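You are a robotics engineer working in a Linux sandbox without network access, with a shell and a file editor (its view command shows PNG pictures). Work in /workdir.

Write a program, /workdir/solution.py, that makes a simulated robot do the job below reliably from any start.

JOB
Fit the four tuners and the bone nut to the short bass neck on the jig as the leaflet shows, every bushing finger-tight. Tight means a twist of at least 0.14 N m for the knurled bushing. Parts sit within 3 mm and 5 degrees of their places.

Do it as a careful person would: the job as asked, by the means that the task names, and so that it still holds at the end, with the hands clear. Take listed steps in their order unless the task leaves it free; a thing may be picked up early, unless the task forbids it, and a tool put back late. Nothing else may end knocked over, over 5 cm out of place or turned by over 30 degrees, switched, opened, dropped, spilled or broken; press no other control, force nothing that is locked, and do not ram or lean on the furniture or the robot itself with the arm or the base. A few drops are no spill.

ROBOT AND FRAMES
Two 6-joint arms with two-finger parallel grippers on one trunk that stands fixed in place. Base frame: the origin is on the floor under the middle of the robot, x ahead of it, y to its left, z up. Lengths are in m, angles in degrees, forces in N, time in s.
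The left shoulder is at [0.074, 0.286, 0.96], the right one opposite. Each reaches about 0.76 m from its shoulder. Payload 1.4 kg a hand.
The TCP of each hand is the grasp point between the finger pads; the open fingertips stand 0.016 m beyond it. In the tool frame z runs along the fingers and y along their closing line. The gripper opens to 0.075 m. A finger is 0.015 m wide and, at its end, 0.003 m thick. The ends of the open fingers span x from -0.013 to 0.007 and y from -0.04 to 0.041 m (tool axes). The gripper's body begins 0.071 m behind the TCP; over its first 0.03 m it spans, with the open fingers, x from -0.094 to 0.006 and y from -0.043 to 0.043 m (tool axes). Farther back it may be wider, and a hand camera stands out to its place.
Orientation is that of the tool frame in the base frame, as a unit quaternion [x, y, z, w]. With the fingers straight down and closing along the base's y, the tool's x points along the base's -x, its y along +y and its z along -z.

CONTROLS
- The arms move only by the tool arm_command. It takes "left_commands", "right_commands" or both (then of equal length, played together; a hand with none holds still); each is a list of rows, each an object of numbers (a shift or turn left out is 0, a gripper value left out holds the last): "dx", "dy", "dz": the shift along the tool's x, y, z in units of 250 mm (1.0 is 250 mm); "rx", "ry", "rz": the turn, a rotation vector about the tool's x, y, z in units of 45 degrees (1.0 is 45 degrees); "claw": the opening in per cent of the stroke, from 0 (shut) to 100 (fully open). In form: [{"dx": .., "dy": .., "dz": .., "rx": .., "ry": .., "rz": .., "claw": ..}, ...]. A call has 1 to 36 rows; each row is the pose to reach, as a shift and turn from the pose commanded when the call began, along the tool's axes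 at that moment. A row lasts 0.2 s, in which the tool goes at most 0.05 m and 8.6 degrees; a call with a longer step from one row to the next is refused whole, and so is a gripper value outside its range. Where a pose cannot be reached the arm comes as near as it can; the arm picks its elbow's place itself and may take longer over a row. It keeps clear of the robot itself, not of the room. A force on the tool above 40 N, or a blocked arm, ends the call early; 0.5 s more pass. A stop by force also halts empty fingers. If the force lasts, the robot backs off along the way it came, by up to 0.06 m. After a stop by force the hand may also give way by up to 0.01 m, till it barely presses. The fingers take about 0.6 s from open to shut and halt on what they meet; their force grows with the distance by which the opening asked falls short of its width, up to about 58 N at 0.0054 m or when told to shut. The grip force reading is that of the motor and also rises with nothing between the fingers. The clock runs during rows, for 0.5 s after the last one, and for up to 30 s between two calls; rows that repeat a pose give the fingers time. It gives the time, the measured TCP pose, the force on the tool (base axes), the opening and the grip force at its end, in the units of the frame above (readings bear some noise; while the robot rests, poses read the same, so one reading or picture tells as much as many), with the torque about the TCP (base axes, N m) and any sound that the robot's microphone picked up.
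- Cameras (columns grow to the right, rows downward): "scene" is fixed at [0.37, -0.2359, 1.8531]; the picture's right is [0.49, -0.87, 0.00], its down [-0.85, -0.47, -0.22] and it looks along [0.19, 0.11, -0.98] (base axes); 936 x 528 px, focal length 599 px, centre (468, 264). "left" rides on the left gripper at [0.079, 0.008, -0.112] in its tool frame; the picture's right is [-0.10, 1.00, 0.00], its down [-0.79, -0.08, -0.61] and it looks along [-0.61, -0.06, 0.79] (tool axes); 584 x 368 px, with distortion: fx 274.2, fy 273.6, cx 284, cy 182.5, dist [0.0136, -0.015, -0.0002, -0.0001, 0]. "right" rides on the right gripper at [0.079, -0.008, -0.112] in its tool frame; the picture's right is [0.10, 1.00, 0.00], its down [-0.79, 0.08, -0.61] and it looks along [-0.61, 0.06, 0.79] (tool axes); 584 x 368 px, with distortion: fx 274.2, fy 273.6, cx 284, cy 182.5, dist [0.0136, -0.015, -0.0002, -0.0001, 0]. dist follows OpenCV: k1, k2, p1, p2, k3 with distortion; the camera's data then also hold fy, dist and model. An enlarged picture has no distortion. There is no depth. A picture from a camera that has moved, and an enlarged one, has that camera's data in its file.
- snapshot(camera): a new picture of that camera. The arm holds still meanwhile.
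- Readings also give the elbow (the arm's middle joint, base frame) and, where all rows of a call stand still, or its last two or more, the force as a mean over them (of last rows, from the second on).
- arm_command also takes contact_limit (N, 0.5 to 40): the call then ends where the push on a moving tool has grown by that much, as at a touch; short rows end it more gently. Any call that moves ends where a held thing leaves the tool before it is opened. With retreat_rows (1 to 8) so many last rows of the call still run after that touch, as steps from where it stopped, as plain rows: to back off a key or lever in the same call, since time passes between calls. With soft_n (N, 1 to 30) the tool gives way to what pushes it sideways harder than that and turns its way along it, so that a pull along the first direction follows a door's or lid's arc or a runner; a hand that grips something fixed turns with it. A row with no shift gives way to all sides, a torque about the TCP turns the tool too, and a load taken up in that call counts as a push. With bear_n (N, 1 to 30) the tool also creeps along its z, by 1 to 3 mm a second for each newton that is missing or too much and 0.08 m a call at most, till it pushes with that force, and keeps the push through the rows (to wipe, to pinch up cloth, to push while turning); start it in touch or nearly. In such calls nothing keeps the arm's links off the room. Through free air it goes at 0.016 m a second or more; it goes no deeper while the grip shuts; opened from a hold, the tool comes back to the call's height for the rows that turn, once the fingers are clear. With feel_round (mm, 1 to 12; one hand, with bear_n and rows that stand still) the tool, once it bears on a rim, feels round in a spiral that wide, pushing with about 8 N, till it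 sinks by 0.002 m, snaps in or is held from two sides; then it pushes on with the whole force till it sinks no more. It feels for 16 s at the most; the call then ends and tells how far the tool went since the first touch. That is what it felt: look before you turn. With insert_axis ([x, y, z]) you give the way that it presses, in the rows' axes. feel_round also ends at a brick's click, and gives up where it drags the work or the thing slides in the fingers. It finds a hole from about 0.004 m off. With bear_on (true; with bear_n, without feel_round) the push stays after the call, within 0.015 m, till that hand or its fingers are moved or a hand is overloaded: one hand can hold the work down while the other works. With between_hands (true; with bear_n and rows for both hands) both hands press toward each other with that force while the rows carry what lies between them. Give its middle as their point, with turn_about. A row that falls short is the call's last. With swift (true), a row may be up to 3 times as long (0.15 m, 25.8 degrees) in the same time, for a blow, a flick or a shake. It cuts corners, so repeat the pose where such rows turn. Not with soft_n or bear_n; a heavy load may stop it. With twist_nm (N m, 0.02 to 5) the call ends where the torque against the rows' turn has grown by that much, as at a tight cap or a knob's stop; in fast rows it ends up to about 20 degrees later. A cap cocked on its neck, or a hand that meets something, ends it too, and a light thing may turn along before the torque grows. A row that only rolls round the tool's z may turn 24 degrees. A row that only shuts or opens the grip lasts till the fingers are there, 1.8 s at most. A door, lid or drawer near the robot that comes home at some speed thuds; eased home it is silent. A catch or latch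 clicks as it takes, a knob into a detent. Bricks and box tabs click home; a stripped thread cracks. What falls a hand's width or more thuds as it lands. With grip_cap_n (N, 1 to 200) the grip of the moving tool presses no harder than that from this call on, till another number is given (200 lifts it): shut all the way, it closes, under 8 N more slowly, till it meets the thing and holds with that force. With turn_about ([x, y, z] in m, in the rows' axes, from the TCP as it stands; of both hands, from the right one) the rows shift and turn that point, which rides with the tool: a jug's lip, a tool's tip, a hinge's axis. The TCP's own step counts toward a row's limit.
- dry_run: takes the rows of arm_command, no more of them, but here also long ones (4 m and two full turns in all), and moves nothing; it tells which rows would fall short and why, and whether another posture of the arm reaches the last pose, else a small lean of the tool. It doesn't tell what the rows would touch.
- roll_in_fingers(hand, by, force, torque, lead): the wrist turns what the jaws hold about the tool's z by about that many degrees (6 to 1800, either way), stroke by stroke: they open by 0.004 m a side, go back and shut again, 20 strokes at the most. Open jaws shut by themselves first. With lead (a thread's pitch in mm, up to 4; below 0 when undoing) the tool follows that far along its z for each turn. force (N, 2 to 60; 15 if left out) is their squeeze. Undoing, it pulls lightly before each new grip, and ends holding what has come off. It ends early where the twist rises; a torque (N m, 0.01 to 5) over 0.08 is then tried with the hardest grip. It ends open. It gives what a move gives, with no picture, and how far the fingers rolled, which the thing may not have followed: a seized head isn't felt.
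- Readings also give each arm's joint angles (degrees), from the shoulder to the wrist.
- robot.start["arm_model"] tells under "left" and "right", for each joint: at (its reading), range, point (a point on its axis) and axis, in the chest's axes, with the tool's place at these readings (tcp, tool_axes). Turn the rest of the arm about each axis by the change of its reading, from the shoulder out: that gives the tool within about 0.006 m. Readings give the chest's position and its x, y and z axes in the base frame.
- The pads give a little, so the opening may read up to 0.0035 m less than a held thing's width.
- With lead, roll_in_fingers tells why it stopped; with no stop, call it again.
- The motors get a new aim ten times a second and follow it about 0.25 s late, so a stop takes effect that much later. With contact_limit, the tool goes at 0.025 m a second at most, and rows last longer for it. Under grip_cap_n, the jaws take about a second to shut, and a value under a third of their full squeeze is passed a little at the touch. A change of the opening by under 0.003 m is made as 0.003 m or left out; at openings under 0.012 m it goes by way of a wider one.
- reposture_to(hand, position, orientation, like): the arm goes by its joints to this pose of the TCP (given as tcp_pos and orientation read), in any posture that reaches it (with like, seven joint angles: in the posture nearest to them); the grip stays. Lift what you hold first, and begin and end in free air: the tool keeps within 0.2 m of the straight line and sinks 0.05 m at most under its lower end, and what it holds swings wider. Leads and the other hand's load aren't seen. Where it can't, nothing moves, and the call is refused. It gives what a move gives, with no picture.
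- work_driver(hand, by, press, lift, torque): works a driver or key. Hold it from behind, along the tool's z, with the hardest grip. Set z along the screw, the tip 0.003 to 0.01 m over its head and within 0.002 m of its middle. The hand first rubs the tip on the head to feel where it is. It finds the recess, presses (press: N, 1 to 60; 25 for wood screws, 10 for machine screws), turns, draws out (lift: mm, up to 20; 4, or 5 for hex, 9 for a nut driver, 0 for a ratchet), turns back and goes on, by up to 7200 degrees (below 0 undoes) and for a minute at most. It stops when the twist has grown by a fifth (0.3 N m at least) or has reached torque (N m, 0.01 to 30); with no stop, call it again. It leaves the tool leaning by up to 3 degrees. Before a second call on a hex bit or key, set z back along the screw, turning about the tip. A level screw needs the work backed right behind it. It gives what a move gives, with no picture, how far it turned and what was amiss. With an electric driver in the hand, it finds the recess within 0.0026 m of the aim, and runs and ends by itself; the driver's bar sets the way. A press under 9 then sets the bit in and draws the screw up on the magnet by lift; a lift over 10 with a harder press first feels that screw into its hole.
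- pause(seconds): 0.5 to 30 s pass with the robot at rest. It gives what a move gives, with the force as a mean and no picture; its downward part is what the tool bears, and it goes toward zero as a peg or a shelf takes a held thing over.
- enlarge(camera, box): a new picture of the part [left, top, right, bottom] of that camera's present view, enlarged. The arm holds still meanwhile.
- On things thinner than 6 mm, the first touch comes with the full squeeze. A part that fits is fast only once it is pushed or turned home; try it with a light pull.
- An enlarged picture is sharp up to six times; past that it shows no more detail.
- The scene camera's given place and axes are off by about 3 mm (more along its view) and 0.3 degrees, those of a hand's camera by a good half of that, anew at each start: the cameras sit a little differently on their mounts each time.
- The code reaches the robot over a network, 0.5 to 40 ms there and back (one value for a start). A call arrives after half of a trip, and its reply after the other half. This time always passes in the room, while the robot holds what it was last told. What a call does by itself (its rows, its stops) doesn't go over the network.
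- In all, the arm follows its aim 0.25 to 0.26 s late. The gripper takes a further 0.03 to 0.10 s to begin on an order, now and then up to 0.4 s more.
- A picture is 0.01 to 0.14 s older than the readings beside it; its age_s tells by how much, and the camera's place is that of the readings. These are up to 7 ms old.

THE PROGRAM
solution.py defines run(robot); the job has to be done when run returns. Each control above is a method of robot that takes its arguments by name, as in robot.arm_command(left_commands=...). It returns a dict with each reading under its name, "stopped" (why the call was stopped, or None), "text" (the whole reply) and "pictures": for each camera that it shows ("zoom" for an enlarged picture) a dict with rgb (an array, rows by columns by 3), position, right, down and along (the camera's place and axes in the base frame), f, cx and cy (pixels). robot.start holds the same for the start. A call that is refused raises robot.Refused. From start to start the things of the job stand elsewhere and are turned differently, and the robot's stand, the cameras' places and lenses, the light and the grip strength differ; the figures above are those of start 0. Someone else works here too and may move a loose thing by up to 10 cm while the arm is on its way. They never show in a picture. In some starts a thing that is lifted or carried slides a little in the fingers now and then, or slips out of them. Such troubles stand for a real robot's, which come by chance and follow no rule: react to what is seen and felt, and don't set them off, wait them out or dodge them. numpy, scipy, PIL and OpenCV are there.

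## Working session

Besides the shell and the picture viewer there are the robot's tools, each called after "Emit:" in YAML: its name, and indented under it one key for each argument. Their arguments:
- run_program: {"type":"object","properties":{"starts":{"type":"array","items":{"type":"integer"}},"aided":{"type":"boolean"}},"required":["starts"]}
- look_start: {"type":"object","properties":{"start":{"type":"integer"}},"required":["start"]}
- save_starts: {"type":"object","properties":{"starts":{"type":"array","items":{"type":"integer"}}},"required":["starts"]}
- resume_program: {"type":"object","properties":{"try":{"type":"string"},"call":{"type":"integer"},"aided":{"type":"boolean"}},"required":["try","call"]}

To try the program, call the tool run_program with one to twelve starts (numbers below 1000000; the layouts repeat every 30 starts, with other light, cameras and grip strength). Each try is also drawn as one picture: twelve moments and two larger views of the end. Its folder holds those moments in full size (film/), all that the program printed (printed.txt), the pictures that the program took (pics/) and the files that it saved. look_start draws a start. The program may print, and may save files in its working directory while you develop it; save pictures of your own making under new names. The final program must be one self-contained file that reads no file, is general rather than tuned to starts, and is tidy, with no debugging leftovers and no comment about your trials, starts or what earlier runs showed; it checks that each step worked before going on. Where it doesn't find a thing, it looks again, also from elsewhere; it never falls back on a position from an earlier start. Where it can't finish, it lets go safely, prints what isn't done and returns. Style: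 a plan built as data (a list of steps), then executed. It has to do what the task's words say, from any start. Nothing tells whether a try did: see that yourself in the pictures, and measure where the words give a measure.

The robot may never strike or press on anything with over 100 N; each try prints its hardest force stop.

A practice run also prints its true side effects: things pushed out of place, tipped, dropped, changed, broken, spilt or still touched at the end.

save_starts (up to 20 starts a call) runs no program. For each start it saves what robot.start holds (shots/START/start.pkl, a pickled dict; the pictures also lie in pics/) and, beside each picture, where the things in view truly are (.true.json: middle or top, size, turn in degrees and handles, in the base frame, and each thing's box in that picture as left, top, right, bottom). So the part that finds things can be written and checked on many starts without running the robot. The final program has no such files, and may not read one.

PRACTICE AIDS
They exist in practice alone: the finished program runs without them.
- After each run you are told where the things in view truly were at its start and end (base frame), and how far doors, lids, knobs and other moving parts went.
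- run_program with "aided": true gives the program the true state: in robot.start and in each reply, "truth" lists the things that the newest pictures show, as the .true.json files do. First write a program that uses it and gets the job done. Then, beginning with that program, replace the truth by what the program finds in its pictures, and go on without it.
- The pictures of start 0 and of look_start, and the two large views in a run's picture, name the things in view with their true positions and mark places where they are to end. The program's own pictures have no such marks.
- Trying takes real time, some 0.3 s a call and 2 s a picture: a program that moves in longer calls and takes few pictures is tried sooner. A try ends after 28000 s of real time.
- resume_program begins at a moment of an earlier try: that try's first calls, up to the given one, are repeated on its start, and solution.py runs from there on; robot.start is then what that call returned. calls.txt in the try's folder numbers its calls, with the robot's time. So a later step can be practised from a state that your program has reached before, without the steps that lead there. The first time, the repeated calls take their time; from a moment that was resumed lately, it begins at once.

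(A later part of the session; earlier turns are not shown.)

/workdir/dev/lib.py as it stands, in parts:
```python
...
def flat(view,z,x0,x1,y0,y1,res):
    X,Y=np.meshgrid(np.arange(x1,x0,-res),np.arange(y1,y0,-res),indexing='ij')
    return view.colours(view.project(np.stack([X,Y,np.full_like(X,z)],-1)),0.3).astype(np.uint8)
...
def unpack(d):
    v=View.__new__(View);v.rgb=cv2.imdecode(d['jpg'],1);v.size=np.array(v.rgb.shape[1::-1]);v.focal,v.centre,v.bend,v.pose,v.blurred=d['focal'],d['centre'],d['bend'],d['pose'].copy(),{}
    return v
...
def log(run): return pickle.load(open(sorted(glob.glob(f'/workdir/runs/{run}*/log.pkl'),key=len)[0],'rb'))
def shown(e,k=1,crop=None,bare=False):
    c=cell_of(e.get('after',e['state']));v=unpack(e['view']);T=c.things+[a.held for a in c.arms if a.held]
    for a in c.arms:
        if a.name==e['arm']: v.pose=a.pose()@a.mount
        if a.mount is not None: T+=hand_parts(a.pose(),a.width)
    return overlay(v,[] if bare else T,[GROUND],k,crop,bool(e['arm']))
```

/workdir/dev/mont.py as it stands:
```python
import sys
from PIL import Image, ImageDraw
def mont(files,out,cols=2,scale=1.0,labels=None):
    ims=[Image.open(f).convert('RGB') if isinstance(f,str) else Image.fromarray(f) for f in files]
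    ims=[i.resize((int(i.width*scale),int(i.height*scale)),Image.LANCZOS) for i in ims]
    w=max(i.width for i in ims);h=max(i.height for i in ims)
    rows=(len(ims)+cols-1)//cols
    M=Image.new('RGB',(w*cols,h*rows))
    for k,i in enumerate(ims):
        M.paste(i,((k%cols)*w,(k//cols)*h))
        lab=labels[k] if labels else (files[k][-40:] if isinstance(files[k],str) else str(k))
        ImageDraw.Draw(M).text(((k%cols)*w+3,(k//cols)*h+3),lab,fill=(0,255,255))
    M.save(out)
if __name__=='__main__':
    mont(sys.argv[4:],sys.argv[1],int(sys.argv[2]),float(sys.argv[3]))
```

Emit:
run_program:
  starts: [180,181,182,183,184,185,186,187,188,189]

```text
start 180: the program ran to its end; ended at 232 s after 121 calls; force stops 0; side effects: none; picture: runs/046_start180/film.png
truly, at the start (base frame, m): short bass neck middle [0.579, -0.139, 0.755], turned -90.0 degrees; bone nut middle [0.526, -0.572, 0.745], turned -102.0 degrees; bass tuner middle [0.454, 0.005, 0.766], turned 114.0 degrees; washer middle [0.49, -0.126, 0.756], turned -88.0 degrees; bass tuner middle [0.495, 0.109, 0.766], turned -177.0 degrees; washer middle [0.492, -0.174, 0.756], turned -88.0 degrees; bass tuner middle [0.509, 0.226, 0.766], turned 55.0 degrees; washer middle [0.494, -0.222, 0.756], turned -88.0 degrees; bass tuner middle [0.422, -0.12, 0.766], turned 171.0 degrees; washer middle [0.496, -0.27, 0.756], turned -88.0 degrees; knurled bushing middle [0.61, -0.56, 0.744], turned -7.0 degrees; knurled bushing middle [0.426, -0.438, 0.744], turned -102.0 degrees; knurled bushing middle [0.515, -0.404, 0.744], turned 174.0 degrees; knurled bushing middle [0.585, -0.491, 0.744], turned -39.0 degrees; washer rest middle [0.494, -0.226, 0.747], turned -88.0 degrees
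truly, at the end (base frame, m): short bass neck middle [0.579, -0.139, 0.755], turned -90.0 degrees; bone nut middle [0.559, -0.511, 0.745], turned -64.0 degrees; bass tuner middle [0.454, 0.005, 0.766], turned 114.0 degrees; washer middle [0.49, -0.126, 0.756], turned -88.0 degrees; bass tuner middle [0.495, 0.109, 0.766], turned -177.0 degrees; washer middle [0.492, -0.174, 0.756], turned -88.0 degrees; bass tuner middle [0.602, 0.198, 0.766], turned -40.0 degrees; washer middle [0.494, -0.222, 0.756], turned -88.0 degrees; bass tuner middle [0.422, -0.12, 0.766], turned 171.0 degrees; washer middle [0.496, -0.27, 0.756], turned -88.0 degrees; knurled bushing middle [0.61, -0.56, 0.744], turned -7.0 degrees; knurled bushing middle [0.426, -0.438, 0.744], turned -102.0 degrees; knurled bushing middle [0.515, -0.404, 0.744], turned 174.0 degrees; knurled bushing middle [0.585, -0.491, 0.744], turned -38.0 degrees

start 181: the program ran to its end; ended at 370 s after 192 calls; force stops 0; side effects: none; picture: runs/046_start181/film.png
truly, at the start (base frame, m): short bass neck middle [0.529, 0.241, 0.754], turned -92.0 degrees; bone nut middle [0.488, -0.161, 0.745], turned 88.0 degrees; bass tuner middle [0.425, 0.506, 0.766], turned 176.0 degrees; washer middle [0.435, 0.116, 0.756], turned -90.0 degrees; bass tuner middle [0.426, 0.393, 0.766], turned -111.0 degrees; washer middle [0.436, 0.068, 0.756], turned -90.0 degrees; bass tuner middle [0.42, 0.318, 0.766], turned -69.0 degrees; washer middle [0.436, 0.02, 0.756], turned -90.0 degrees; bass tuner middle [0.416, 0.21, 0.766], turned 90.0 degrees; washer middle [0.436, -0.028, 0.756], turned -90.0 degrees; knurled bushing middle [0.407, -0.254, 0.744], turned 35.0 degrees; knurled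 bushing middle [0.504, -0.098, 0.744], turned -122.0 degrees; knurled bushing middle [0.375, -0.091, 0.744], turned 75.0 degrees; knurled bushing middle [0.642, -0.244, 0.744], turned 43.0 degrees; valve middle [0.518, -0.445, 0.793], turned -90.0 degrees; valve holder middle [0.518, -0.445, 0.751], turned -90.0 degrees
truly, at the end (base frame, m): short bass neck middle [0.529, 0.241, 0.755], turned -92.0 degrees; bone nut middle [0.589, 0.073, 0.742], turned 38.0 degrees; bass tuner middle [0.425, 0.506, 0.766], turned 176.0 degrees; washer middle [0.435, 0.116, 0.756], turned -90.0 degrees; bass tuner middle [0.437, 0.431, 0.766], turned 126.0 degrees; washer middle [0.436, 0.068, 0.756], turned -90.0 degrees; bass tuner middle [0.42, 0.318, 0.766], turned -69.0 degrees; washer middle [0.436, 0.02, 0.756], turned -90.0 degrees; bass tuner middle [0.416, 0.21, 0.766], turned 90.0 degrees; washer middle [0.436, -0.028, 0.756], turned -90.0 degrees; knurled bushing middle [0.407, -0.254, 0.744], turned 35.0 degrees; knurled bushing middle [0.504, -0.098, 0.744], turned -122.0 degrees; knurled bushing middle [0.375, -0.091, 0.744], turned 75.0 degrees; knurled bushing middle [0.642, -0.244, 0.744], turned 43.0 degrees

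start 182: the program ran to its end; ended at 319 s after 163 calls; force stops 0; side effects: none; picture: runs/046_start182/film.png
truly, at the start (base frame, m): short bass neck middle [0.534, 0.123, 0.755], turned -89.0 degrees; bone nut middle [0.6, -0.05, 0.745], turned -180.0 degrees; bass tuner middle [0.473, 0.485, 0.766], turned -54.0 degrees; washer middle [0.414, 0.114, 0.756], turned -90.0 degrees; bass tuner middle [0.405, 0.31, 0.766], turned -96.0 degrees; washer middle [0.414, 0.066, 0.756], turned -90.0 degrees; bass tuner middle [0.397, 0.424, 0.766], turned 1.0 degrees; washer middle [0.414, 0.018, 0.756], turned -90.0 degrees; bass tuner middle [0.4, 0.224, 0.766], turned 32.0 degrees; washer middle [0.415, -0.03, 0.756], turned -90.0 degrees; knurled bushing middle [0.576, -0.315, 0.744], turned -23.0 degrees; knurled bushing middle [0.496, -0.332, 0.744], turned 77.0 degrees; knurled bushing middle [0.559, -0.259, 0.744], turned -2.0 degrees; knurled bushing middle [0.414, -0.182, 0.744], turned 65.0 degrees; washer rest middle [0.414, 0.014, 0.747], turned -90.0 degrees; valve middle [0.518, -0.495, 0.793], turned -90.0 degrees
truly, at the end (base frame, m): short bass neck middle [0.534, 0.123, 0.755], turned -89.0 degrees; bone nut middle [0.485, 0.049, 0.745], turned -148.0 degrees; bass tuner middle [0.543, 0.428, 0.75], turned 71.0 degrees; washer middle [0.414, 0.114, 0.756], turned -90.0 degrees; bass tuner middle [0.405, 0.31, 0.766], turned -96.0 degrees; washer middle [0.414, 0.066, 0.756], turned -90.0 degrees; bass tuner middle [0.6, 0.366, 0.776], turned -88.0 degrees; washer middle [0.414, 0.018, 0.756], turned -90.0 degrees; bass tuner middle [0.4, 0.224, 0.766], turned 32.0 degrees; washer middle [0.415, -0.03, 0.756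], turned -90.0 degrees; knurled bushing middle [0.576, -0.315, 0.744], turned -23.0 degrees; knurled bushing middle [0.496, -0.332, 0.744], turned 77.0 degrees; knurled bushing middle [0.559, -0.259, 0.744], turned -2.0 degrees; knurled bushing middle [0.414, -0.182, 0.744], turned 65.0 degrees

start 183: the program ran to its end; ended at 552 s after 281 calls; force stops 0; side effects: none; picture: runs/046_start183/film.png
truly, at the start (base frame, m): short bass neck middle [0.486, 0.145, 0.755], turned -89.0 degrees; bone nut middle [0.534, -0.233, 0.745], turned -115.0 degrees; bass tuner middle [0.45, 0.533, 0.766], turned -88.0 degrees; washer middle [0.396, 0.119, 0.756], turned -91.0 degrees; bass tuner middle [0.379, 0.414, 0.766], turned -98.0 degrees; washer middle [0.395, 0.071, 0.756], turned -91.0 degrees; bass tuner middle [0.357, 0.351, 0.766], turned -81.0 degrees; washer middle [0.395, 0.023, 0.756], turned -91.0 degrees; bass tuner middle [0.38, 0.229, 0.766], turned -90.0 degrees; washer middle [0.394, -0.025, 0.756], turned -91.0 degrees; knurled bushing middle [0.327, -0.041, 0.744], turned 102.0 degrees; knurled bushing middle [0.354, -0.174, 0.744], turned -150.0 degrees; knurled bushing middle [0.416, -0.195, 0.744], turned -103.0 degrees; knurled bushing middle [0.541, -0.297, 0.744], turned -40.0 degrees; valve middle [0.468, -0.445, 0.793], turned -90.0 degrees; washer rest middle [0.395, 0.019, 0.747], turned -91.0 degrees
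truly, at the end (base frame, m): short bass neck middle [0.486, 0.145, 0.755], turned -89.0 degrees; bone nut middle [0.346, -0.051, 0.742], turned -14.0 degrees; bass tuner middle [0.525, 0.449, 0.766], turned -148.0 degrees; washer middle [0.396, 0.119, 0.756], turned -91.0 degrees; bass tuner middle [0.379, 0.414, 0.766], turned -98.0 degrees; washer middle [0.395, 0.071, 0.756], turned -91.0 degrees; bass tuner middle [0.357, 0.351, 0.766], turned -81.0 degrees; washer middle [0.395, 0.023, 0.756], turned -91.0 degrees; bass tuner middle [0.38, 0.229, 0.766], turned -90.0 degrees; washer middle [0.394, -0.025, 0.756], turned -91.0 degrees; knurled bushing middle [0.327, -0.041, 0.744], turned 103.0 degrees; knurled bushing middle [0.354, -0.174, 0.744], turned -150.0 degrees; knurled bushing middle [0.416, -0.195, 0.744], turned -103.0 degrees; knurled bushing middle [0.541, -0.297, 0.744], turned -40.0 degrees

start 184: the program ran to its end; ended at 700 s after 400 calls; force stops 0; side effects: none; picture: runs/046_start184/film.png
truly, at the start (base frame, m): short bass neck middle [0.57, 0.182, 0.754], turned -89.0 degrees; bone nut middle [0.494, 0.219, 0.745], turned -71.0 degrees; bass tuner middle [0.534, 0.543, 0.766], turned -85.0 degrees; washer middle [0.442, 0.152, 0.756], turned -102.0 degrees; bass tuner middle [0.44, 0.391, 0.766], turned 84.0 degrees; washer middle [0.432, 0.105, 0.756], turned -102.0 degrees; bass tuner middle [0.43, 0.542, 0.766], turned -60.0 degrees; washer middle [0.423, 0.058, 0.756], turned -102.0 degrees; bass tuner middle [0.409, 0.256, 0.766], turned -168.0 degrees; washer middle [0.413, 0.011, 0.756], turned -102.0 degrees; knurled bushing middle [0.535, -0.224, 0.744], turned -17.0 degrees; knurled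 bushing middle [0.584, -0.182, 0.744], turned 131.0 degrees; knurled bushing middle [0.513, -0.355, 0.744], turned -90.0 degrees; knurled bushing middle [0.447, -0.145, 0.744], turned -5.0 degrees; valve middle [0.518, -0.445, 0.793], turned -90.0 degrees; valve holder middle [0.518, -0.445, 0.751], turned -90.0 degrees
truly, at the end (base frame, m): short bass neck middle [0.57, 0.182, 0.754], turned -89.0 degrees; bone nut middle [0.504, 0.215, 0.742], turned 177.0 degrees; bass tuner middle [0.529, 0.501, 0.766], turned -172.0 degrees; washer middle [0.442, 0.152, 0.756], turned -102.0 degrees; bass tuner middle [0.528, 0.423, 0.779], turned -86.0 degrees; washer middle [0.432, 0.105, 0.756], turned -102.0 degrees; bass tuner middle [0.43, 0.542, 0.766], turned -60.0 degrees; washer middle [0.423, 0.058, 0.756], turned -102.0 degrees; bass tuner middle [0.409, 0.256, 0.766], turned -168.0 degrees; washer middle [0.413, 0.011, 0.756], turned -102.0 degrees; knurled bushing middle [0.535, -0.224, 0.744], turned -17.0 degrees; knurled bushing middle [0.584, -0.182, 0.744], turned 131.0 degrees; knurled bushing middle [0.513, -0.355, 0.744], turned -90.0 degrees; knurled bushing middle [0.447, -0.145, 0.744], turned -5.0 degrees

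start 185: the program ran to its end; ended at 378 s after 166 calls; force stops 0; side effects: none; picture: runs/046_start185/film.png
truly, at the start (base frame, m): short bass neck middle [0.526, 0.149, 0.755], turned -92.0 degrees; bone nut middle [0.425, -0.296, 0.745], turned -32.0 degrees; bass tuner middle [0.504, 0.544, 0.766], turned -15.0 degrees; washer middle [0.442, 0.158, 0.756], turned -94.0 degrees; bass tuner middle [0.413, 0.381, 0.766], turned -129.0 degrees; washer middle [0.439, 0.11, 0.756], turned -94.0 degrees; bass tuner middle [0.407, 0.29, 0.766], turned 167.0 degrees; washer middle [0.436, 0.062, 0.756], turned -94.0 degrees; bass tuner middle [0.372, 0.168, 0.766], turned 177.0 degrees; washer middle [0.433, 0.014, 0.756], turned -94.0 degrees; knurled bushing middle [0.392, -0.178, 0.744], turned -109.0 degrees; knurled bushing middle [0.424, -0.11, 0.744], turned -160.0 degrees; knurled bushing middle [0.548, -0.281, 0.744], turned -33.0 degrees; knurled bushing middle [0.66, -0.245, 0.744], turned -131.0 degrees; washer rest middle [0.436, 0.058, 0.747], turned -94.0 degrees; valve middle [0.518, -0.445, 0.793], turned -90.0 degrees
truly, at the end (base frame, m): short bass neck middle [0.526, 0.149, 0.755], turned -92.0 degrees; bone nut middle [0.373, -0.002, 0.745], turned 3.0 degrees; bass tuner middle [0.626, 0.435, 0.784], turned -16.0 degrees; washer middle [0.442, 0.158, 0.756], turned -94.0 degrees; bass tuner middle [0.413, 0.381, 0.766], turned -129.0 degrees; washer middle [0.439, 0.11, 0.756], turned -94.0 degrees; bass tuner middle [0.407, 0.29, 0.766], turned 167.0 degrees; washer middle [0.436, 0.062, 0.756], turned -94.0 degrees; bass tuner middle [0.372, 0.168, 0.766], turned 177.0 degrees; washer middle [0.403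, 0.014, 0.744], turned -92.0 degrees; knurled bushing middle [0.392, -0.178, 0.744], turned -109.0 degrees; knurled bushing middle [0.424, -0.11, 0.744], turned -160.0 degrees; knurled bushing middle [0.548, -0.281, 0.744], turned -33.0 degrees; knurled bushing middle [0.66, -0.245, 0.744], turned -131.0 degrees

start 186: the program ran to its end; ended at 469 s after 248 calls; force stops 0; side effects: none; picture: runs/046_start186/film.png
truly, at the start (base frame, m): short bass neck middle [0.592, 0.145, 0.755], turned -93.0 degrees; bone nut middle [0.454, -0.192, 0.745], turned -130.0 degrees; bass tuner middle [0.479, 0.485, 0.766], turned 66.0 degrees; washer middle [0.5, 0.064, 0.756], turned -92.0 degrees; bass tuner middle [0.473, 0.155, 0.766], turned 86.0 degrees; washer middle [0.499, 0.016, 0.756], turned -92.0 degrees; bass tuner middle [0.467, 0.328, 0.766], turned 11.0 degrees; washer middle [0.497, -0.032, 0.756], turned -92.0 degrees; bass tuner middle [0.475, 0.23, 0.766], turned 72.0 degrees; washer middle [0.496, -0.08, 0.756], turned -92.0 degrees; knurled bushing middle [0.643, -0.269, 0.744], turned 72.0 degrees; knurled bushing middle [0.502, -0.205, 0.744], turned -109.0 degrees; knurled bushing middle [0.51, -0.27, 0.744], turned -140.0 degrees; knurled bushing middle [0.552, -0.234, 0.744], turned 179.0 degrees; valve middle [0.568, -0.495, 0.793], turned -90.0 degrees; valve holder middle [0.568, -0.495, 0.751], turned -90.0 degrees
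truly, at the end (base frame, m): short bass neck middle [0.592, 0.145, 0.755], turned -93.0 degrees; bone nut middle [0.453, -0.256, 0.745], turned -54.0 degrees; bass tuner middle [0.684, 0.374, 0.784], turned -76.0 degrees; washer middle [0.5, 0.064, 0.756], turned -92.0 degrees; bass tuner middle [0.473, 0.155, 0.766], turned 86.0 degrees; washer middle [0.499, 0.016, 0.756], turned -92.0 degrees; bass tuner middle [0.467, 0.328, 0.766], turned 11.0 degrees; washer middle [0.497, -0.032, 0.756], turned -92.0 degrees; bass tuner middle [0.475, 0.23, 0.766], turned 72.0 degrees; washer middle [0.496, -0.08, 0.756], turned -92.0 degrees; knurled bushing middle [0.643, -0.269, 0.744], turned 72.0 degrees; knurled bushing middle [0.502, -0.205, 0.744], turned -109.0 degrees; knurled bushing middle [0.51, -0.27, 0.744], turned -140.0 degrees; knurled bushing middle [0.552, -0.234, 0.744], turned 179.0 degrees

start 187: the program ran to its end; ended at 237 s after 132 calls; force stops 0; side effects: none; picture: runs/046_start187/film.png
truly, at the start (base frame, m): short bass neck middle [0.484, 0.124, 0.755], turned -90.0 degrees; bone nut middle [0.42, 0.057, 0.745], turned 159.0 degrees; bass tuner middle [0.422, 0.477, 0.766], turned -70.0 degrees; washer middle [0.383, 0.09, 0.756], turned -90.0 degrees; bass tuner middle [0.37, 0.375, 0.766], turned -66.0 degrees; washer middle [0.383, 0.042, 0.756], turned -90.0 degrees; bass tuner middle [0.374, 0.266, 0.766], turned -35.0 degrees; washer middle [0.383, -0.006, 0.756], turned -90.0 degrees; bass tuner middle [0.382, 0.179, 0.766], turned -97.0 degrees; washer middle [0.383, -0.054, 0.756], turned -90.0 degrees; knurled bushing middle [0.33, -0.012, 0.744], turned -38.0 degrees; knurled bushing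 middle [0.473, -0.277, 0.744], turned -128.0 degrees; knurled bushing middle [0.516, -0.221, 0.744], turned 147.0 degrees; knurled bushing middle [0.401, -0.19, 0.744], turned -110.0 degrees; washer rest middle [0.383, -0.01, 0.747], turned -90.0 degrees
truly, at the end (base frame, m): short bass neck middle [0.484, 0.124, 0.755], turned -90.0 degrees; bone nut middle [0.345, 0.434, 0.745], turned 108.0 degrees; bass tuner middle [0.482, 0.488, 0.766], turned 76.0 degrees; washer middle [0.383, 0.09, 0.756], turned -90.0 degrees; bass tuner middle [0.37, 0.375, 0.766], turned -66.0 degrees; washer middle [0.383, 0.042, 0.756], turned -90.0 degrees; bass tuner middle [0.374, 0.266, 0.766], turned -35.0 degrees; washer middle [0.383, -0.006, 0.756], turned -90.0 degrees; bass tuner middle [0.382, 0.179, 0.766], turned -97.0 degrees; washer middle [0.383, -0.054, 0.756], turned -90.0 degrees; knurled bushing middle [0.33, -0.012, 0.744], turned -38.0 degrees; knurled bushing middle [0.473, -0.277, 0.744], turned -128.0 degrees; knurled bushing middle [0.516, -0.221, 0.744], turned 147.0 degrees; knurled bushing middle [0.401, -0.19, 0.744], turned -110.0 degrees

start 188: the program ran to its end; ended at 436 s after 227 calls; force stops 0; side effects: none; picture: runs/046_start188/film.png
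truly, at the start (base frame, m): short bass neck middle [0.588, 0.102, 0.755], turned -90.0 degrees; bone nut middle [0.561, -0.253, 0.745], turned -69.0 degrees; bass tuner middle [0.55, 0.497, 0.766], turned -119.0 degrees; washer middle [0.507, 0.106, 0.756], turned -95.0 degrees; bass tuner middle [0.46, 0.212, 0.766], turned -142.0 degrees; washer middle [0.503, 0.058, 0.756], turned -95.0 degrees; bass tuner middle [0.433, 0.458, 0.766], turned 131.0 degrees; washer middle [0.499, 0.01, 0.756], turned -95.0 degrees; bass tuner middle [0.525, 0.209, 0.766], turned 1.0 degrees; washer middle [0.495, -0.038, 0.756], turned -95.0 degrees; knurled bushing middle [0.505, -0.164, 0.744], turned -55.0 degrees; knurled bushing middle [0.425, 0.034, 0.744], turned -169.0 degrees; knurled bushing middle [0.54, -0.356, 0.744], turned -58.0 degrees; knurled bushing middle [0.43, -0.177, 0.744], turned 160.0 degrees; valve middle [0.568, -0.495, 0.793], turned -90.0 degrees; washer rest middle [0.499, 0.006, 0.747], turned -95.0 degrees
truly, at the end (base frame, m): short bass neck middle [0.588, 0.101, 0.754], turned -90.0 degrees; bone nut middle [0.486, 0.284, 0.745], turned -91.0 degrees; bass tuner middle [0.683, 0.507, 0.754], turned 102.0 degrees; washer middle [0.507, 0.106, 0.756], turned -95.0 degrees; bass tuner middle [0.46, 0.212, 0.766], turned -142.0 degrees; washer middle [0.503, 0.058, 0.756], turned -95.0 degrees; bass tuner middle [0.433, 0.458, 0.766], turned 131.0 degrees; washer middle [0.499, 0.01, 0.756], turned -95.0 degrees; bass tuner middle [0.531, 0.221, 0.766], turned -176.0 degrees; washer middle [0.495, -0.038, 0.756], turned -95.0 degrees; knurled bushing middle [0.505, -0.164, 0.744], turned -55.0 degrees; knurled bushing middle [0.425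, 0.034, 0.744], turned -169.0 degrees; knurled bushing middle [0.54, -0.356, 0.744], turned -58.0 degrees; knurled bushing middle [0.43, -0.177, 0.744], turned 160.0 degrees

start 189: the program ran to its end; ended at 279 s after 136 calls; force stops 0; side effects: none; picture: runs/046_start189/film.png
truly, at the start (base frame, m): short bass neck middle [0.588, 0.002, 0.755], turned -90.0 degrees; bone nut middle [0.524, -0.106, 0.745], turned -13.0 degrees; bass tuner middle [0.48, 0.217, 0.766], turned 96.0 degrees; washer middle [0.483, -0.01, 0.756], turned -90.0 degrees; bass tuner middle [0.488, 0.343, 0.766], turned 116.0 degrees; washer middle [0.483, -0.058, 0.756], turned -90.0 degrees; bass tuner middle [0.489, 0.16, 0.766], turned -76.0 degrees; washer middle [0.483, -0.106, 0.756], turned -90.0 degrees; bass tuner middle [0.49, 0.054, 0.766], turned -105.0 degrees; washer middle [0.483, -0.154, 0.756], turned -90.0 degrees; knurled bushing middle [0.538, -0.474, 0.744], turned 174.0 degrees; knurled bushing middle [0.564, -0.333, 0.744], turned 167.0 degrees; knurled bushing middle [0.429, -0.234, 0.744], turned -103.0 degrees; knurled bushing middle [0.517, -0.333, 0.744], turned -31.0 degrees; washer rest middle [0.483, -0.11, 0.747], turned -90.0 degrees
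truly, at the end (base frame, m): short bass neck middle [0.587, 0.001, 0.754], turned -89.0 degrees; bone nut middle [0.634, 0.023, 0.745], turned -99.0 degrees; bass tuner middle [0.637, 0.256, 0.766], turned 0.0 degrees; washer middle [0.483, -0.01, 0.756], turned -90.0 degrees; bass tuner middle [0.488, 0.343, 0.766], turned 116.0 degrees; washer middle [0.483, -0.058, 0.756], turned -90.0 degrees; bass tuner middle [0.489, 0.16, 0.766], turned -76.0 degrees; washer middle [0.483, -0.106, 0.756], turned -90.0 degrees; bass tuner middle [0.49, 0.054, 0.766], turned -105.0 degrees; washer middle [0.483, -0.154, 0.756], turned -90.0 degrees; knurled bushing middle [0.538, -0.474, 0.744], turned 174.0 degrees; knurled bushing middle [0.564, -0.333, 0.744], turned 167.0 degrees; knurled bushing middle [0.429, -0.234, 0.744], turned -103.0 degrees; knurled bushing middle [0.517, -0.333, 0.744], turned -31.0 degrees
```

```bash
cd /workdir; for s in 180 181 182 183 184 185 186 187 188 189; do echo "== $s"; grep -hE "DROP|drop|RESULT|LEG (none|tuner on|nut on)|match|PRE|HALT|Error" runs/046_start$s/log.txt | sed 's/array//g' | cut -c1-230; cat runs/046_start$s/printed.txt | head -20; done
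```

```text
== 180
[30 53s] DROP nut [ 527.  -537.6  809.7] axis [0.4 0.7 0.6]
[46 65s] RESULT nut lacking 0 [(([ 552.3, -505.5,  740. ]), 27, 0)]
[78 154s] DROP tuner [553.2 209.8 795.5] axis [ 0.1 -0.8  0.6]
[94 168s] RESULT tuner lacking 0 [(([490.3, 134.3, 740. ]), -88, 0), (([419.8, -94.3, 740. ]), -99, 0), (([468.5,  18. , 740. ]), -157, 0), (([546.9, 185.5, 740. ]), -17, 0)]
[104 216s] DROP tuner [608.7 178.  796.3] axis [-0.8  0.3  0.6]
[121 232s] RESULT tuner lacking 0 [(([490.3, 134.3, 740. ]), -88, 0), (([419.8, -94.3, 740. ]), -99, 0), (([468.5,  18. , 740. ]), -157, 0), (([586. , 187.9, 740. ]), 50, 0)]
== 181
[30 55s] DROP nut [579.7  93.8 808.1] axis [-0.8 -0.2  0.5]
[46 69s]   match nut on its side False 0.86 [598.6  80.  740. ] 39 sl 0
[46 69s] LEG none nut on its side [0.6 0.1 0.7] 1.2074182697257333e-06
[46 69s] RESULT setback no arm can take the nut on its side where it has to go
[56 69s]   match nut on its side False 0.86 [598.6  80.  740. ] 39 sl 0
[56 69s] LEG none nut on its side [0.6 0.1 0.7] 1.7075472925031877e-06
[56 69s] RESULT setback no arm can take the nut on its side where it has to go
[66 69s]   match nut on its side False 0.86 [598.6  80.  740. ] 39 sl 0
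[66 69s] LEG none nut on its side [0.6 0.1 0.7] 1.9090959104164224e-06
[66 69s] RESULT setback no arm can take the nut on its side where it has to go
[75 132s] DROP tuner [440.5 408.3 808.9] axis [ 0.5 -0.6  0.6]
[91 145s]   match tuner on its left False 0.47 [418.4 416.4 740. ] 68 sl 0
[95 178s] LEG tuner on its left left 419,418 y68 l0 -> 415,422 y120 l0 w 11.8 tilt 0 stage cost 4.3 cpu 1.0
[112 206s] LEG tuner on its left left 411,424 y-60 l52 -> 410,428 y128 l51 w 11.8 tilt 4 last cost 1.3 cpu 0.0
[139 243s] RESULT tuner lacking 0 [(([446.1, 216.6, 740. ]), 180, 0), (([411.9, 317.8, 740. ]), 21, 0), (([436.9, 532.7, 740. ]), -94, 0), (([417. , 418.4, 740. ]), -143, 0)]
[141 260s] PRE the tuner is not where it was
[187 359s] RESULT tuner lacking 0 [(([446.1, 216.6, 740. ]), 180, 0), (([411.9, 317.8, 740. ]), 21, 0), (([463.9, 449.8, 740. ]), -144, 0), (([436.9, 532.7, 740. ]), -94, 0)]
== 182
[54 106s] DROP nut [501.3  35.4 792. ] axis [-0.4 -0.8  0.5]
[70 120s] RESULT nut lacking 0 [(([487.9,  54.3, 740. ]), 121, 0)]
[81 155s] DROP tuner [511.2 447.6 806.8] axis [-0.5  0.6  0.6]
[97 167s]   match tuner on its left False 0.46 [525.1 436.  740. ] -110 sl 0
[97 167s]   match tuner on its left False 0.46 [539.  473.6 740. ] 69 sl 0
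[97 167s]   match tuner on its right False 0.66 [526.8 435.6 740. ] -107 sl 0
[97 167s]   match tuner on its right True 0.57 [526.7 435.2 740. ] -106 sl 0
[97 167s]   match tuner on its back False 0.58 [523.8 436.3 740. ] -107 sl 0
[97 167s] LEG none tuner on its right [0.5 0.4 0.7] 1.4787793334710982e-06
[97 167s] RESULT setback no arm can take the tuner on its right where it has to go
[107 167s]   match tuner on its left False 0.46 [525.1 436.  740. ] -110 sl 0
[107 167s]   match tuner on its right False 0.65 [526.8 435.6 740. ] -107 sl 0
[107 167s]   match tuner on its right True 0.57 [526.7 435.2 740. ] -106 sl 0
[107 167s]   match tuner on its back False 0.58 [523.8 436.3 740. ] -107 sl 0
[107 167s] LEG none tuner on its right [0.5 0.4 0.7] 2.091309789151873e-06
[107 167s] RESULT setback no arm can take the tuner on its right where it has to go
[117 167s]   match tuner on its left False 0.49 [526.6 435.7 740. ] -108 sl 0
[117 167s]   match tuner on its left False 0.46 [539.  473.5 740. ] 69 sl 0
[117 167s]   match tuner on its right False 0.66 [526.8 435.6 740. ] -107 sl 0
[117 167s]   match tuner on its right True 0.57 [526.7 435.2 740. ] -106 sl 0
[117 167s]   match tuner on its back False 0.58 [523.8 436.3 740. ] -107 sl 0
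[117 167s] LEG none tuner on its right [0.5 0.4 0.7] 1.2074182697257333e-06
[117 167s] RESULT setback no arm can take the tuner on its right where it has to go
[127 261s] DROP tuner [618.9 372.7 806.1] axis [-0.1  0.9  0.5]
[143 274s]   match tuner on its left False 0.46 [525.1 436.  740. ] -110 sl 0
[143 274s]   match tuner on its left False 0.46 [539.1 473.5 740. ] 69 sl 0
[143 274s]   match tuner on its right False 0.66 [526.8 435.6 740. ] -107 sl 0
[143 274s]   match tuner on its right True 0.57 [526.7 435.2 740. ] -106 sl 0
[143 274s]   match tuner on its back False 0.59 [523.8 436.3 740. ] -107 sl 0
[143 274s] LEG none tuner on its right [0.5 0.4 0.7] 0.0
[143 274s] RESULT setback no arm can take the tuner on its right where it has to go
[153 274s]   match tuner on its left False 0.50 [526.6 435.7 740. ] -108 sl 0
[153 274s]   match tuner on its left False 0.45 [539.  473.5 740. ] 69 sl 0
[153 274s]   match tuner on its right False 0.66 [526.8 435.6 740. ] -107 sl 0
[153 274s]   match tuner on its right True 0.57 [526.7 435.2 740. ] -106 sl 0
[153 274s]   match tuner on its back False 0.58 [523.8 436.3 740. ] -107 sl 0
[153 274s] LEG none tuner on its right [0.5 0.4 0.7] 1.4787793334710982e-06
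[153 274s] RESULT setback no arm can take the tuner on its right where it has to go
[163 274s]   match tuner on its left False 0.49 [526.5 435.7 740. ] -108 sl 0
[163 274s]   match tuner on its left False 0.45 [539.  473.5 740. ] 69 sl 0
[163 274s]   match tuner on its right False 0.66 [526.8 435.6 740. ] -107 sl 0
[163 274s]   match tuner on its right True 0.58 [526.7 435.2 740. ] -106 sl 0
[163 274s]   match tuner on its back False 0.59 [523.8 436.3 740. ] -107 sl 0
[163 274s] LEG none tuner on its right [0.5 0.4 0.7] 1.7075472925031877e-06
[163 274s] RESULT setback no arm can take the tuner on its right where it has to go
== 183
[64 119s] DROP nut [353.  -55.2 790.8] axis [-0.6  0.6  0.5]
[80 134s]   match nut on its side False 0.84 [342.5 -49.6 740. ] 12 sl 0
[80 134s] LEG none nut on its side [ 0.3 -0.   0.7] 8.537736462515939e-07
[80 134s] RESULT setback no arm can take the nut on its side where it has to go
[90 134s]   match nut on its side False 0.84 [342.5 -49.6 740. ] 12 sl 0
[90 134s] LEG none nut on its side [ 0.3 -0.   0.7] 1.4787793334710982e-06
[90 134s] RESULT setback no arm can take the nut on its side where it has to go
[100 134s]   match nut on its side False 0.84 [342.5 -49.6 740. ] 12 sl 0
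[100 134s] LEG none nut on its side [ 0.3 -0.   0.7] 1.2074182697257333e-06
[100 134s] RESULT setback no arm can take the nut on its side where it has to go
[109 200s] DROP tuner [475.8 497.3 775.1] axis [-0.8 -0.1  0.5]
[125 213s]   match tuner on its left False 0.41 [539.7 511.9 740. ] 3 sl 0
[125 213s]   match tuner on its right False 0.52 [539.7 512.  740. ] 3 sl 0
[150 290s] LEG tuner on its right left 539,512 y3 l16 -> 493,499 y120 l16 w 11.8 tilt 0 stage cost 4.7 cpu 0.8
[169 328s] LEG tuner on its right left 489,506 y-60 l52 -> 487,508 y124 l51 w 11.8 tilt 4 last cost 1.3 cpu 0.0
[224 424s] RESULT tuner lacking 0 [(([356.7, 231.5, 740. ]), 0, 0), (([356.1, 419.2, 740. ]), -8, 0), (([333.6, 350.1, 740. ]), 9, 0), (([494.6, 501.7, 740. ]), 35, 0)]
[235 453s] DROP tuner [537.1 458.7 802.8] axis [-0.8 -0.1  0.6]
[276 540s] RESULT tuner lacking 0 [(([356.7, 231.5, 740. ]), 0, 0), (([333.6, 350.1, 740. ]), 9, 0), (([356.1, 419.2, 740. ]), -8, 0), (([512.3, 469. , 740. ]), -58, 0)]
== 184
[28 48s] DROP nut [523.6 223.  802. ] axis [0.  0.9 0.4]
[44 61s]   match nut on its side False 0.87 [533.2 199.4 740. ] 172 sl 0
[44 61s] LEG nut on its side left 523,201 y-8 l48 -> 500,212 y108 l42 w 38.0 tilt 4.0 last cost 3.0 cpu 0.1
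[81 129s] RESULT nut lacking 0 [(([502.5, 211.6, 740. ]), 12, 0)]
[93 154s] DROP tuner [584.3 463.4 807.6] axis [-0.1 -0.8  0.6]
[109 168s]   match tuner on its right False 0.52 [510.  528.2 740. ] 99 sl 0
[109 168s]   match tuner on its back False 0.47 [509.9 525.2 740. ] 98 sl 0
[109 168s] LEG tuner on its right left 510,530 y-81 l24 -> 492,502 y-54 l24 w 11.8 tilt 0 stage cost 8.5 cpu 1.0
[117 208s] RESULT setback the fingers missed the tuner on its right
[132 222s]   match tuner on its right False 0.48 [509.8 527.1 740. ] 98 sl 0
[132 222s] LEG tuner on its right left 509,529 y-82 l24 -> 492,499 y30 l24 w 11.8 tilt 0 stage cost 11.7 cpu 1.4
[141 266s] RESULT setback the fingers missed the tuner on its right
[156 279s]   match tuner on its right False 0.48 [510.  526.7 740. ] 97 sl 0
[156 279s] LEG tuner on its right left 510,529 y-83 l24 -> 492,499 y30 l24 w 11.8 tilt 0 stage cost 15.9 cpu 1.2
[220 385s] RESULT setback the hand does not get to the tuner on its right
[248 445s] DROP tuner [517.3 399.8 791.2] axis [-0.2  0.8  0.5]
[264 457s]   match tuner on its right False 0.48 [498.9 522.1 740. ] 97 sl 0
[264 457s] LEG tuner on its right left 499,524 y-83 l24 -> 492,499 y36 l24 w 11.8 tilt 0 stage cost 14.6 cpu 1.0
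[335 567s] RESULT setback the hand does not get to the tuner on its right
[350 579s]   match tuner on its right False 0.49 [491.2 512.9 740. ] 99 sl 0
[350 579s]   match tuner on its back False 0.46 [490.3 509.9 740. ] 98 sl 0
[350 579s] LEG tuner on its right left 491,515 y-81 l24 -> 492,498 y42 l24 w 11.8 tilt 0 stage cost 12.8 cpu 1.1
[360 619s] RESULT setback the fingers missed the tuner on its right
[375 631s]   match tuner on its right False 0.47 [491.4 512.  740. ] 98 sl 0
[375 631s]   match tuner on its back False 0.47 [491.  508.9 740. ] 98 sl 0
[375 631s] LEG tuner on its back left 491,511 y-82 l24 -> 492,498 y42 l24 w 11.8 tilt 0 stage cost 14.9 cpu 1.3
[394 689s]   HALT time_s: 689.3 | left_tcp_pos: [0.5, 0.5203, 0.7798] | left_orientation: [-0.337, 0.903, 0.064, 0.257] | left_ft_force: [0.0, -1.3, 2.6] | left_mean force: [-2.08, -1.25, 6.91] | left_moment: [0.0, 0.0, -0.01] | l
[394 689s] RESULT setback the left arm was stopped: stopped in row 8 (left hand): the held thing left the tool; the commanded pose is now the measured one
== 185
[72 153s] DROP nut [486.9  44.3 809.1] axis [0.6 0.7 0.4]
[88 166s] RESULT nut lacking 0 [(([372.4,  -4.5, 740. ]), 93, 0)]
[90 190s] PRE the tuner is not where it was
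[105 202s] RESULT tuner lacking 0 [(([396.5, 392.1, 740. ]), -39, 0), (([549.9, 478.3, 740. ]), 65, 0), (([411.1, 308.1, 740. ]), -103, 0), (([372.7, 186.4, 740. ]), -93, 0)]
[120 258s] DROP tuner [617.1 423.4 794.5] axis [-0.5  0.7  0.4]
[161 366s] RESULT tuner lacking 0 [(([396.5, 392.2, 740. ]), -39, 0), (([411.1, 308.1, 740. ]), -103, 0), (([372.7, 186.4, 740. ]), -93, 0), (([620.6, 414.1, 758. ]), 75, 0)]
== 186
[31 53s] DROP nut [ 472.3 -154.4  791.9] axis [0.3 0.9 0.3]
[48 68s]   match nut on its side False 0.84 [ 458.  -165.2  740. ] 11 sl 0
[48 68s] LEG nut on its side right 457,-166 y11 l0 -> 447,-221 y114 l0 w 38.0 tilt 0 stage cost 6.3 cpu 13.1
[54 109s] LEG nut on its side right 457,-166 y11 l0 -> 447,-221 y114 l0 w 38.0 tilt 0 stage cost 6.3 cpu 15.0
[56 127s] RESULT setback the nut on its side is not where it was
[71 138s]   match nut on its side False 0.87 [ 435.5 -248.6  740. ] 11 sl 0
[71 138s] LEG nut on its side right 434,-249 y11 l0 -> 447,-301 y102 l0 w 38.0 tilt 0 stage cost 5.9 cpu 13.0
[99 202s] RESULT setback the hand does not get to the nut on its side
[114 213s]   match nut on its side False 0.87 [ 435.5 -248.6  740. ] 11 sl 0
[114 213s] LEG nut on its side right 428,-250 y11 l32 -> 495,-387 y84 l32 w 38.0 tilt 0 stage cost 6.8 cpu 16.7
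[144 288s] LEG nut on its side right 498,-372 y-96 l48 -> 439,-240 y126 l42 w 38.0 tilt 4.0 last cost 2.2 cpu 0.1
[181 342s] RESULT nut lacking 0 [(([ 449.3, -252.8,  740. ]), 37, 0)]
[208 402s] DROP tuner [559.3 440.3 772.2] axis [-0.3  0.8  0.6]
[224 414s] RESULT tuner lacking 0 [(([493.5, 226.4, 740. ]), 161, 0), (([471.3, 311.3, 740. ]), 100, 0), (([492.4, 156.1, 740. ]), 176, 0), (([556.6, 443.2, 740. ]), 20, 0)]
[232 454s] DROP tuner [648.9 386.  804. ] axis [ 0.  -0.8  0.6]
[248 468s] RESULT tuner lacking 0 [(([493.5, 226.4, 740. ]), 161, 0), (([471.3, 311.3, 740. ]), 100, 0), (([492.4, 156.1, 740. ]), 176, 0), (([665.9, 370.9, 758. ]), 14, 0)]
== 187
[29 59s] DROP nut [460.4  95.2 805.8] axis [-0.9  0.1  0.4]
[46 75s]   match nut on its side False 0.59 [442.7 148.1 740. ] 161 sl 0
[46 75s] LEG nut on its side left 433,151 y-19 l48 -> 348,452 y108 l42 w 38.0 tilt 4.0 last cost 2.2 cpu 0.1
[81 138s] RESULT nut lacking 0 [(([352. , 441.7, 740. ]), 19, 0)]
[90 161s] DROP tuner [450.4 452.9 807.5] axis [ 0.1 -0.9  0.3]
[106 176s] RESULT tuner lacking 0 [(([368.3, 190.3, 740. ]), -8, 0), (([357.8, 376. , 740. ]), 21, 0), (([442.6, 494.9, 740. ]), -141, 0), (([368.8, 257.6, 740. ]), 51, 0)]
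[116 225s]   HALT time_s: 224.7 | left_tcp_pos: [0.4512, 0.5089, 0.851] | left_orientation: [0.475, 0.827, -0.077, 0.291] | left_ft_force: [1.4, 1.6, -0.5] | left_moment: [0.0, 0.06, -0.02] | left_grip_width: 0.0042 | left_grip_fo
[116 225s] PRE the left arm was stopped: stopped in row 5 (left hand): the held thing left the tool; the commanded pose is now the measured one
[132 237s] RESULT tuner lacking 0 [(([368.4, 190.4, 740. ]), -8, 0), (([508.3, 489.3, 740. ]), 167, 0), (([357.8, 376.1, 740. ]), 21, 0), (([368.8, 257.4, 740. ]), -112, 0)]
== 188
[55 105s] DROP nut [541.   86.1 800.3] axis [-0.6 -0.7  0.4]
[71 120s]   match nut on its side False 0.85 [538.2 117.3 740. ] 3 sl 0
[71 120s] LEG nut on its side left 532,117 y3 l28 -> 507,374 y108 l28 w 38.0 tilt 0 stage cost 6.5 cpu 13.4
[101 195s] LEG nut on its side left 501,389 y-71 l48 -> 475,292 y90 l42 w 38.0 tilt 4.0 last cost 2.2 cpu 0.1
[134 242s] RESULT nut lacking 0 [(([476.6, 280.8, 740. ]), 0, 0)]
[144 265s] DROP tuner [625.7 403.9 805.1] axis [-0.7 -0.6  0.4]
[160 279s]   match tuner on its right False 0.48 [676.3 484.3 740. ] 11 sl 0
[160 279s] LEG none tuner on its right [0.7 0.5 0.7] 1.2074182697257333e-06
[160 279s] RESULT setback no arm can take the tuner on its right where it has to go
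[170 279s]   match tuner on its right False 0.48 [676.2 484.4 740. ] 11 sl 0
[170 279s] LEG none tuner on its right [0.7 0.5 0.7] 8.537736462515939e-07
[170 279s] RESULT setback no arm can take the tuner on its right where it has to go
[180 279s]   match tuner on its right False 0.48 [676.3 484.3 740. ] 10 sl 0
[180 279s] LEG none tuner on its right [0.7 0.5 0.7] 0.0
[180 279s] RESULT setback no arm can take the tuner on its right where it has to go
[191 376s] DROP tuner [518.8 189.  807.1] axis [-0.4 -0.8  0.5]
[207 390s]   match tuner on its right False 0.48 [676.3 484.3 740. ] 11 sl 0
[207 390s] LEG none tuner on its right [0.7 0.5 0.7] 1.2074182697257333e-06
[207 390s] RESULT setback no arm can take the tuner on its right where it has to go
[217 390s]   match tuner on its right False 0.48 [676.4 484.1 740. ] 10 sl 0
[217 390s] LEG none tuner on its right [0.7 0.5 0.7] 0.0
[217 390s] RESULT setback no arm can take the tuner on its right where it has to go
[227 390s]   match tuner on its right False 0.48 [676.3 484.3 740. ] 10 sl 0
[227 390s] LEG none tuner on its right [0.7 0.5 0.7] 1.2074182697257333e-06
[227 390s] RESULT setback no arm can take the tuner on its right where it has to go
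== 189
[53 111s] DROP nut [601.9  21.7 804.4] axis [0.1 0.9 0.5]
[69 125s] RESULT nut lacking 0 [(([636.8,  23.7, 740. ]), 171, 0)]
[95 201s] DROP tuner [580.2 245.8 783.7] axis [-0.8  0.3  0.6]
[111 216s] RESULT tuner lacking 0 [(([471. , 156.9, 740. ]), 14, 0), (([507.7, 352.7, 740. ]), -154, 0), (([471.7,  61.2, 740. ]), -15, 0), (([583.5, 234.8, 762. ]), 83, 0)]
[120 264s] DROP tuner [641.9 253.6 809.4] axis [-0.6  0.7  0.4]
[136 278s] RESULT tuner lacking 0 [(([471. , 156.9, 740. ]), 14, 0), (([638.5, 237.3, 740. ]), 89, 0), (([507.7, 352.7, 740. ]), -154, 0), (([471.7,  61.2, 740. ]), -15, 0)]
```

```bash
cd /workdir && sed -n '/^\[44 /,/^\[132 /p' runs/046_start184/log.txt | cut -c1-190 | head -90; cat > dev/t122.py <<'EOF'
from lib import *
ims=[];names=[]
L=log('046_start184')
for e in L:
    if e['tag']=='look' and (52<e['n']<72 or 110<e['n']<118): ims.append(shown(e)); names.append(str(e['n']))
ps=[e for e in L if e['tag']=='panorama']
for e in ps[2:5]:
    v=unpack(e['view']); ims.append(flat(v,0.75,0.42,0.42+0.184,0.27,0.27+0.292,0.0005) if e['n']>100 else flat(v,0.745,0.42,0.42+0.184,0.07,0.07+0.292,0.0005)); names.append(str(e['n']))
mont(ims,'/tmp/a.png',3,0.9,names)
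EOF
cd dev; python t122.py
```

```text
[44 61s]   match nut on its side False 0.87 [533.2 199.4 740. ] 172 sl 0
[44 61s] SURVEY [('tuner', 4), ('bushing', 4), ('washer', 4), ('neck', 1), ('rest', 1), ('nut on its side', 1)]
[44 61s] LEG nut on its side left 523,201 y-8 l48 -> 500,212 y108 l42 w 38.0 tilt 4.0 last cost 3.0 cpu 0.1
[46 83s] look l [-1.  -0.2 -2.  -0.1  0.4 -0.3] q 0.85 n 878 cpu 0.7 el 127/121 c 26
[46 83s]  refit nut on its side [ 0.6 -0.4  0.  -0.   0.   0.3] q 0.71 n 61 at [-125.3 -215.7    0. ]
[46 83s]  settle [ 1.4 -0.8  1.6 -0.  -0.3  0.6]
[48 86s] look l [ 0.3 -0.3  0.3  0.  -0.1  0.2] q 0.71 n 648 cpu 0.7 el 128/121 c 26
[48 86s]  refit nut on its side [ 0.4 -0.6  0.   0.   0.  -0.1] q 0.66 n 60 at [-124.9 -216.3    0. ]
[56 96s]  settle [ 1.8 -0.7 -4.2 -0.  -0.2  0.4] -> [-0.7 -0.1 -1.7  0.1  0.5  0.2] 8 steps FAILED
[58 97s] look l [ 0.2  0.5 -0.8 -0.  -0.1  0. ] q 0.80 n 638 cpu 0.5 el 128/120 c 26
[58 97s]  refit nut on its side [ 1.  -0.3  0.   0.  -0.  -0.1] q 0.71 n 60 at [-123.9 -216.7    0. ]
[59 99s]  settle [ 5.2 -1.8 -0.2 -0.3 -1.1  0.1] -> [ 0.1 -0.3  1.6  0.2  0.5  0.2] 1 steps 
[60 101s]  press [-3.   0.5 -6.4  0.2  0.8 -0. ] of 7.4 F [-1.4, 0.6, 1.7] part None
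[61 103s]  press [-0.2 -0.7 -0.4  0.  -0.  -0.1] of 3.0 F [-0.9, 0.2, 2.5] part None
[62 106s]  fingers 31.0 -> 37.2  18 N
[65 112s] look l [ 2.5  2.8  1.9  0.4 -0.   0.3] q 0.80 n 546 cpu 0.7 el 109/102 c 24
[65 112s]  refit nut [ 0.2 -1.2  0.5  0.  -0.   0. ] q 0.72 n 59 at [-158.8 -213.4   14.9]
[66 114s]  settle [10.4 -0.6  0.1 -1.  -3.3  0.4] -> [-0.8 -1.1  0.1 -0.9 -0.5 -0.1] 1 steps 
[67 116s]  press [ -5.6  -0.3 -11.9  -0.2   1.6   0. ] of 14.9 F [-1.7, -0.5, 2.7] part [505.1 201.5   2.9]
[69 119s]  fingers 53.2 -> 53.0  0 N
[81 129s] SURVEY [('tuner', 4), ('bushing', 4), ('washer', 4), ('neck', 1), ('rest', 1), ('nut', 1)]
[81 129s] RESULT nut lacking 0 [(array([502.5, 211.6, 740. ]), 12, 0)]
[81 129s] LEG tuner left 509,540 y17 l32 -> 655,414 y12 l32 w 11.8 tilt 0.0 last cost 0.7 cpu 2.8
[83 138s] look l [-0.1 -2.4 -0.9 -0.5 -0.   0.1] q 0.86 n 530 cpu 0.6 el 97/91 c 25
[83 138s]  refit tuner [ 0.1  0.1  0.  -0.   0.   0.2] q 0.66 n 117 at [-146.2  126.7   -0. ]
[84 140s]  settle [ 4.7  2.2  3.1  0.8 -0.3 -0.5] -> [-0.7 -0.5 -0.4  0.1  0.9 -0.1] 1 steps 
[86 142s] look l [ 0.1  0.2  0.1  0.   0.  -0. ] q 0.80 n 539 cpu 0.3 el 97/91 c 25
[86 142s]  refit tuner [ 0.  -0.   0.  -0.   0.   0.2] q 0.69 n 122 at [-146.1  126.7    0. ]
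[90 147s]  settle [-0.5 -0.3 -4.2  0.1  0.9  0.1] -> [ 0.2 -0.  -0.6 -0.9  0.  -0.3] 4 steps 
[91 150s]  fingers 4.8 -> 11.0  35 N
[93 154s] DROP tuner [584.3 463.4 807.6] axis [-0.1 -0.8  0.6]
[94 156s]  fingers 40.0 -> 40.0  0 N
[96 158s]  fingers 52.0 -> 51.9  0 N
[100 168s] ABOVE tuner False q 0.32 n 221
[109 168s]   match tuner on its right False 0.52 [510.  528.2 740. ] 99 sl 0
[109 168s]   match tuner on its back False 0.47 [509.9 525.2 740. ] 98 sl 0
[109 168s] SURVEY [('bushing', 4), ('washer', 4), ('tuner', 3), ('neck', 1), ('rest', 1), ('tuner on its right', 1), ('nut', 1)]
[109 168s] LEG tuner on its right left 510,530 y-81 l24 -> 492,502 y-54 l24 w 11.8 tilt 0 stage cost 8.5 cpu 1.0
[111 200s] look l [-0.5  0.4 -0.5  0.1  0.1  0.3] q 0.65 n 698 cpu 0.6 el 45/31 c 25
[111 200s]  refit tuner on its right [ 0.5 -0.1  0.  -0.   0.  -0.6] q 0.55 n 132 at [-148.2  113.3    0. ]
[111 200s]  settle [ 1.7  0.3  0.7  0.2 -0.3 -1.2]
[113 202s] look l [-0.2  0.7  0.1 -0.  -0.  -0.1] q 0.64 n 539 cpu 0.5 el 45/32 c 25
[113 202s]  refit tuner on its right [ 1.1 -0.2  0.   0.  -0.  -1.4] q 0.54 n 132 at [-147.1  113.1    0. ]
[116 206s]  settle [ 1.4 -0.9 -6.5 -0.   0.2 -2.4] -> [ 0.8 -0.1 -0.1 -0.5  0.2 -0.8] 3 steps 
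[117 208s]  fingers 4.8 -> 28.8  34 N
[117 208s] RESULT setback the fingers missed the tuner on its right
[119 211s]  fingers 40.8 -> 40.7  0 N
[123 222s] ABOVE tuner False q 0.32 n 221
[132 222s]   match tuner on its right False 0.48 [509.8 527.1 740. ] 98 sl 0
```

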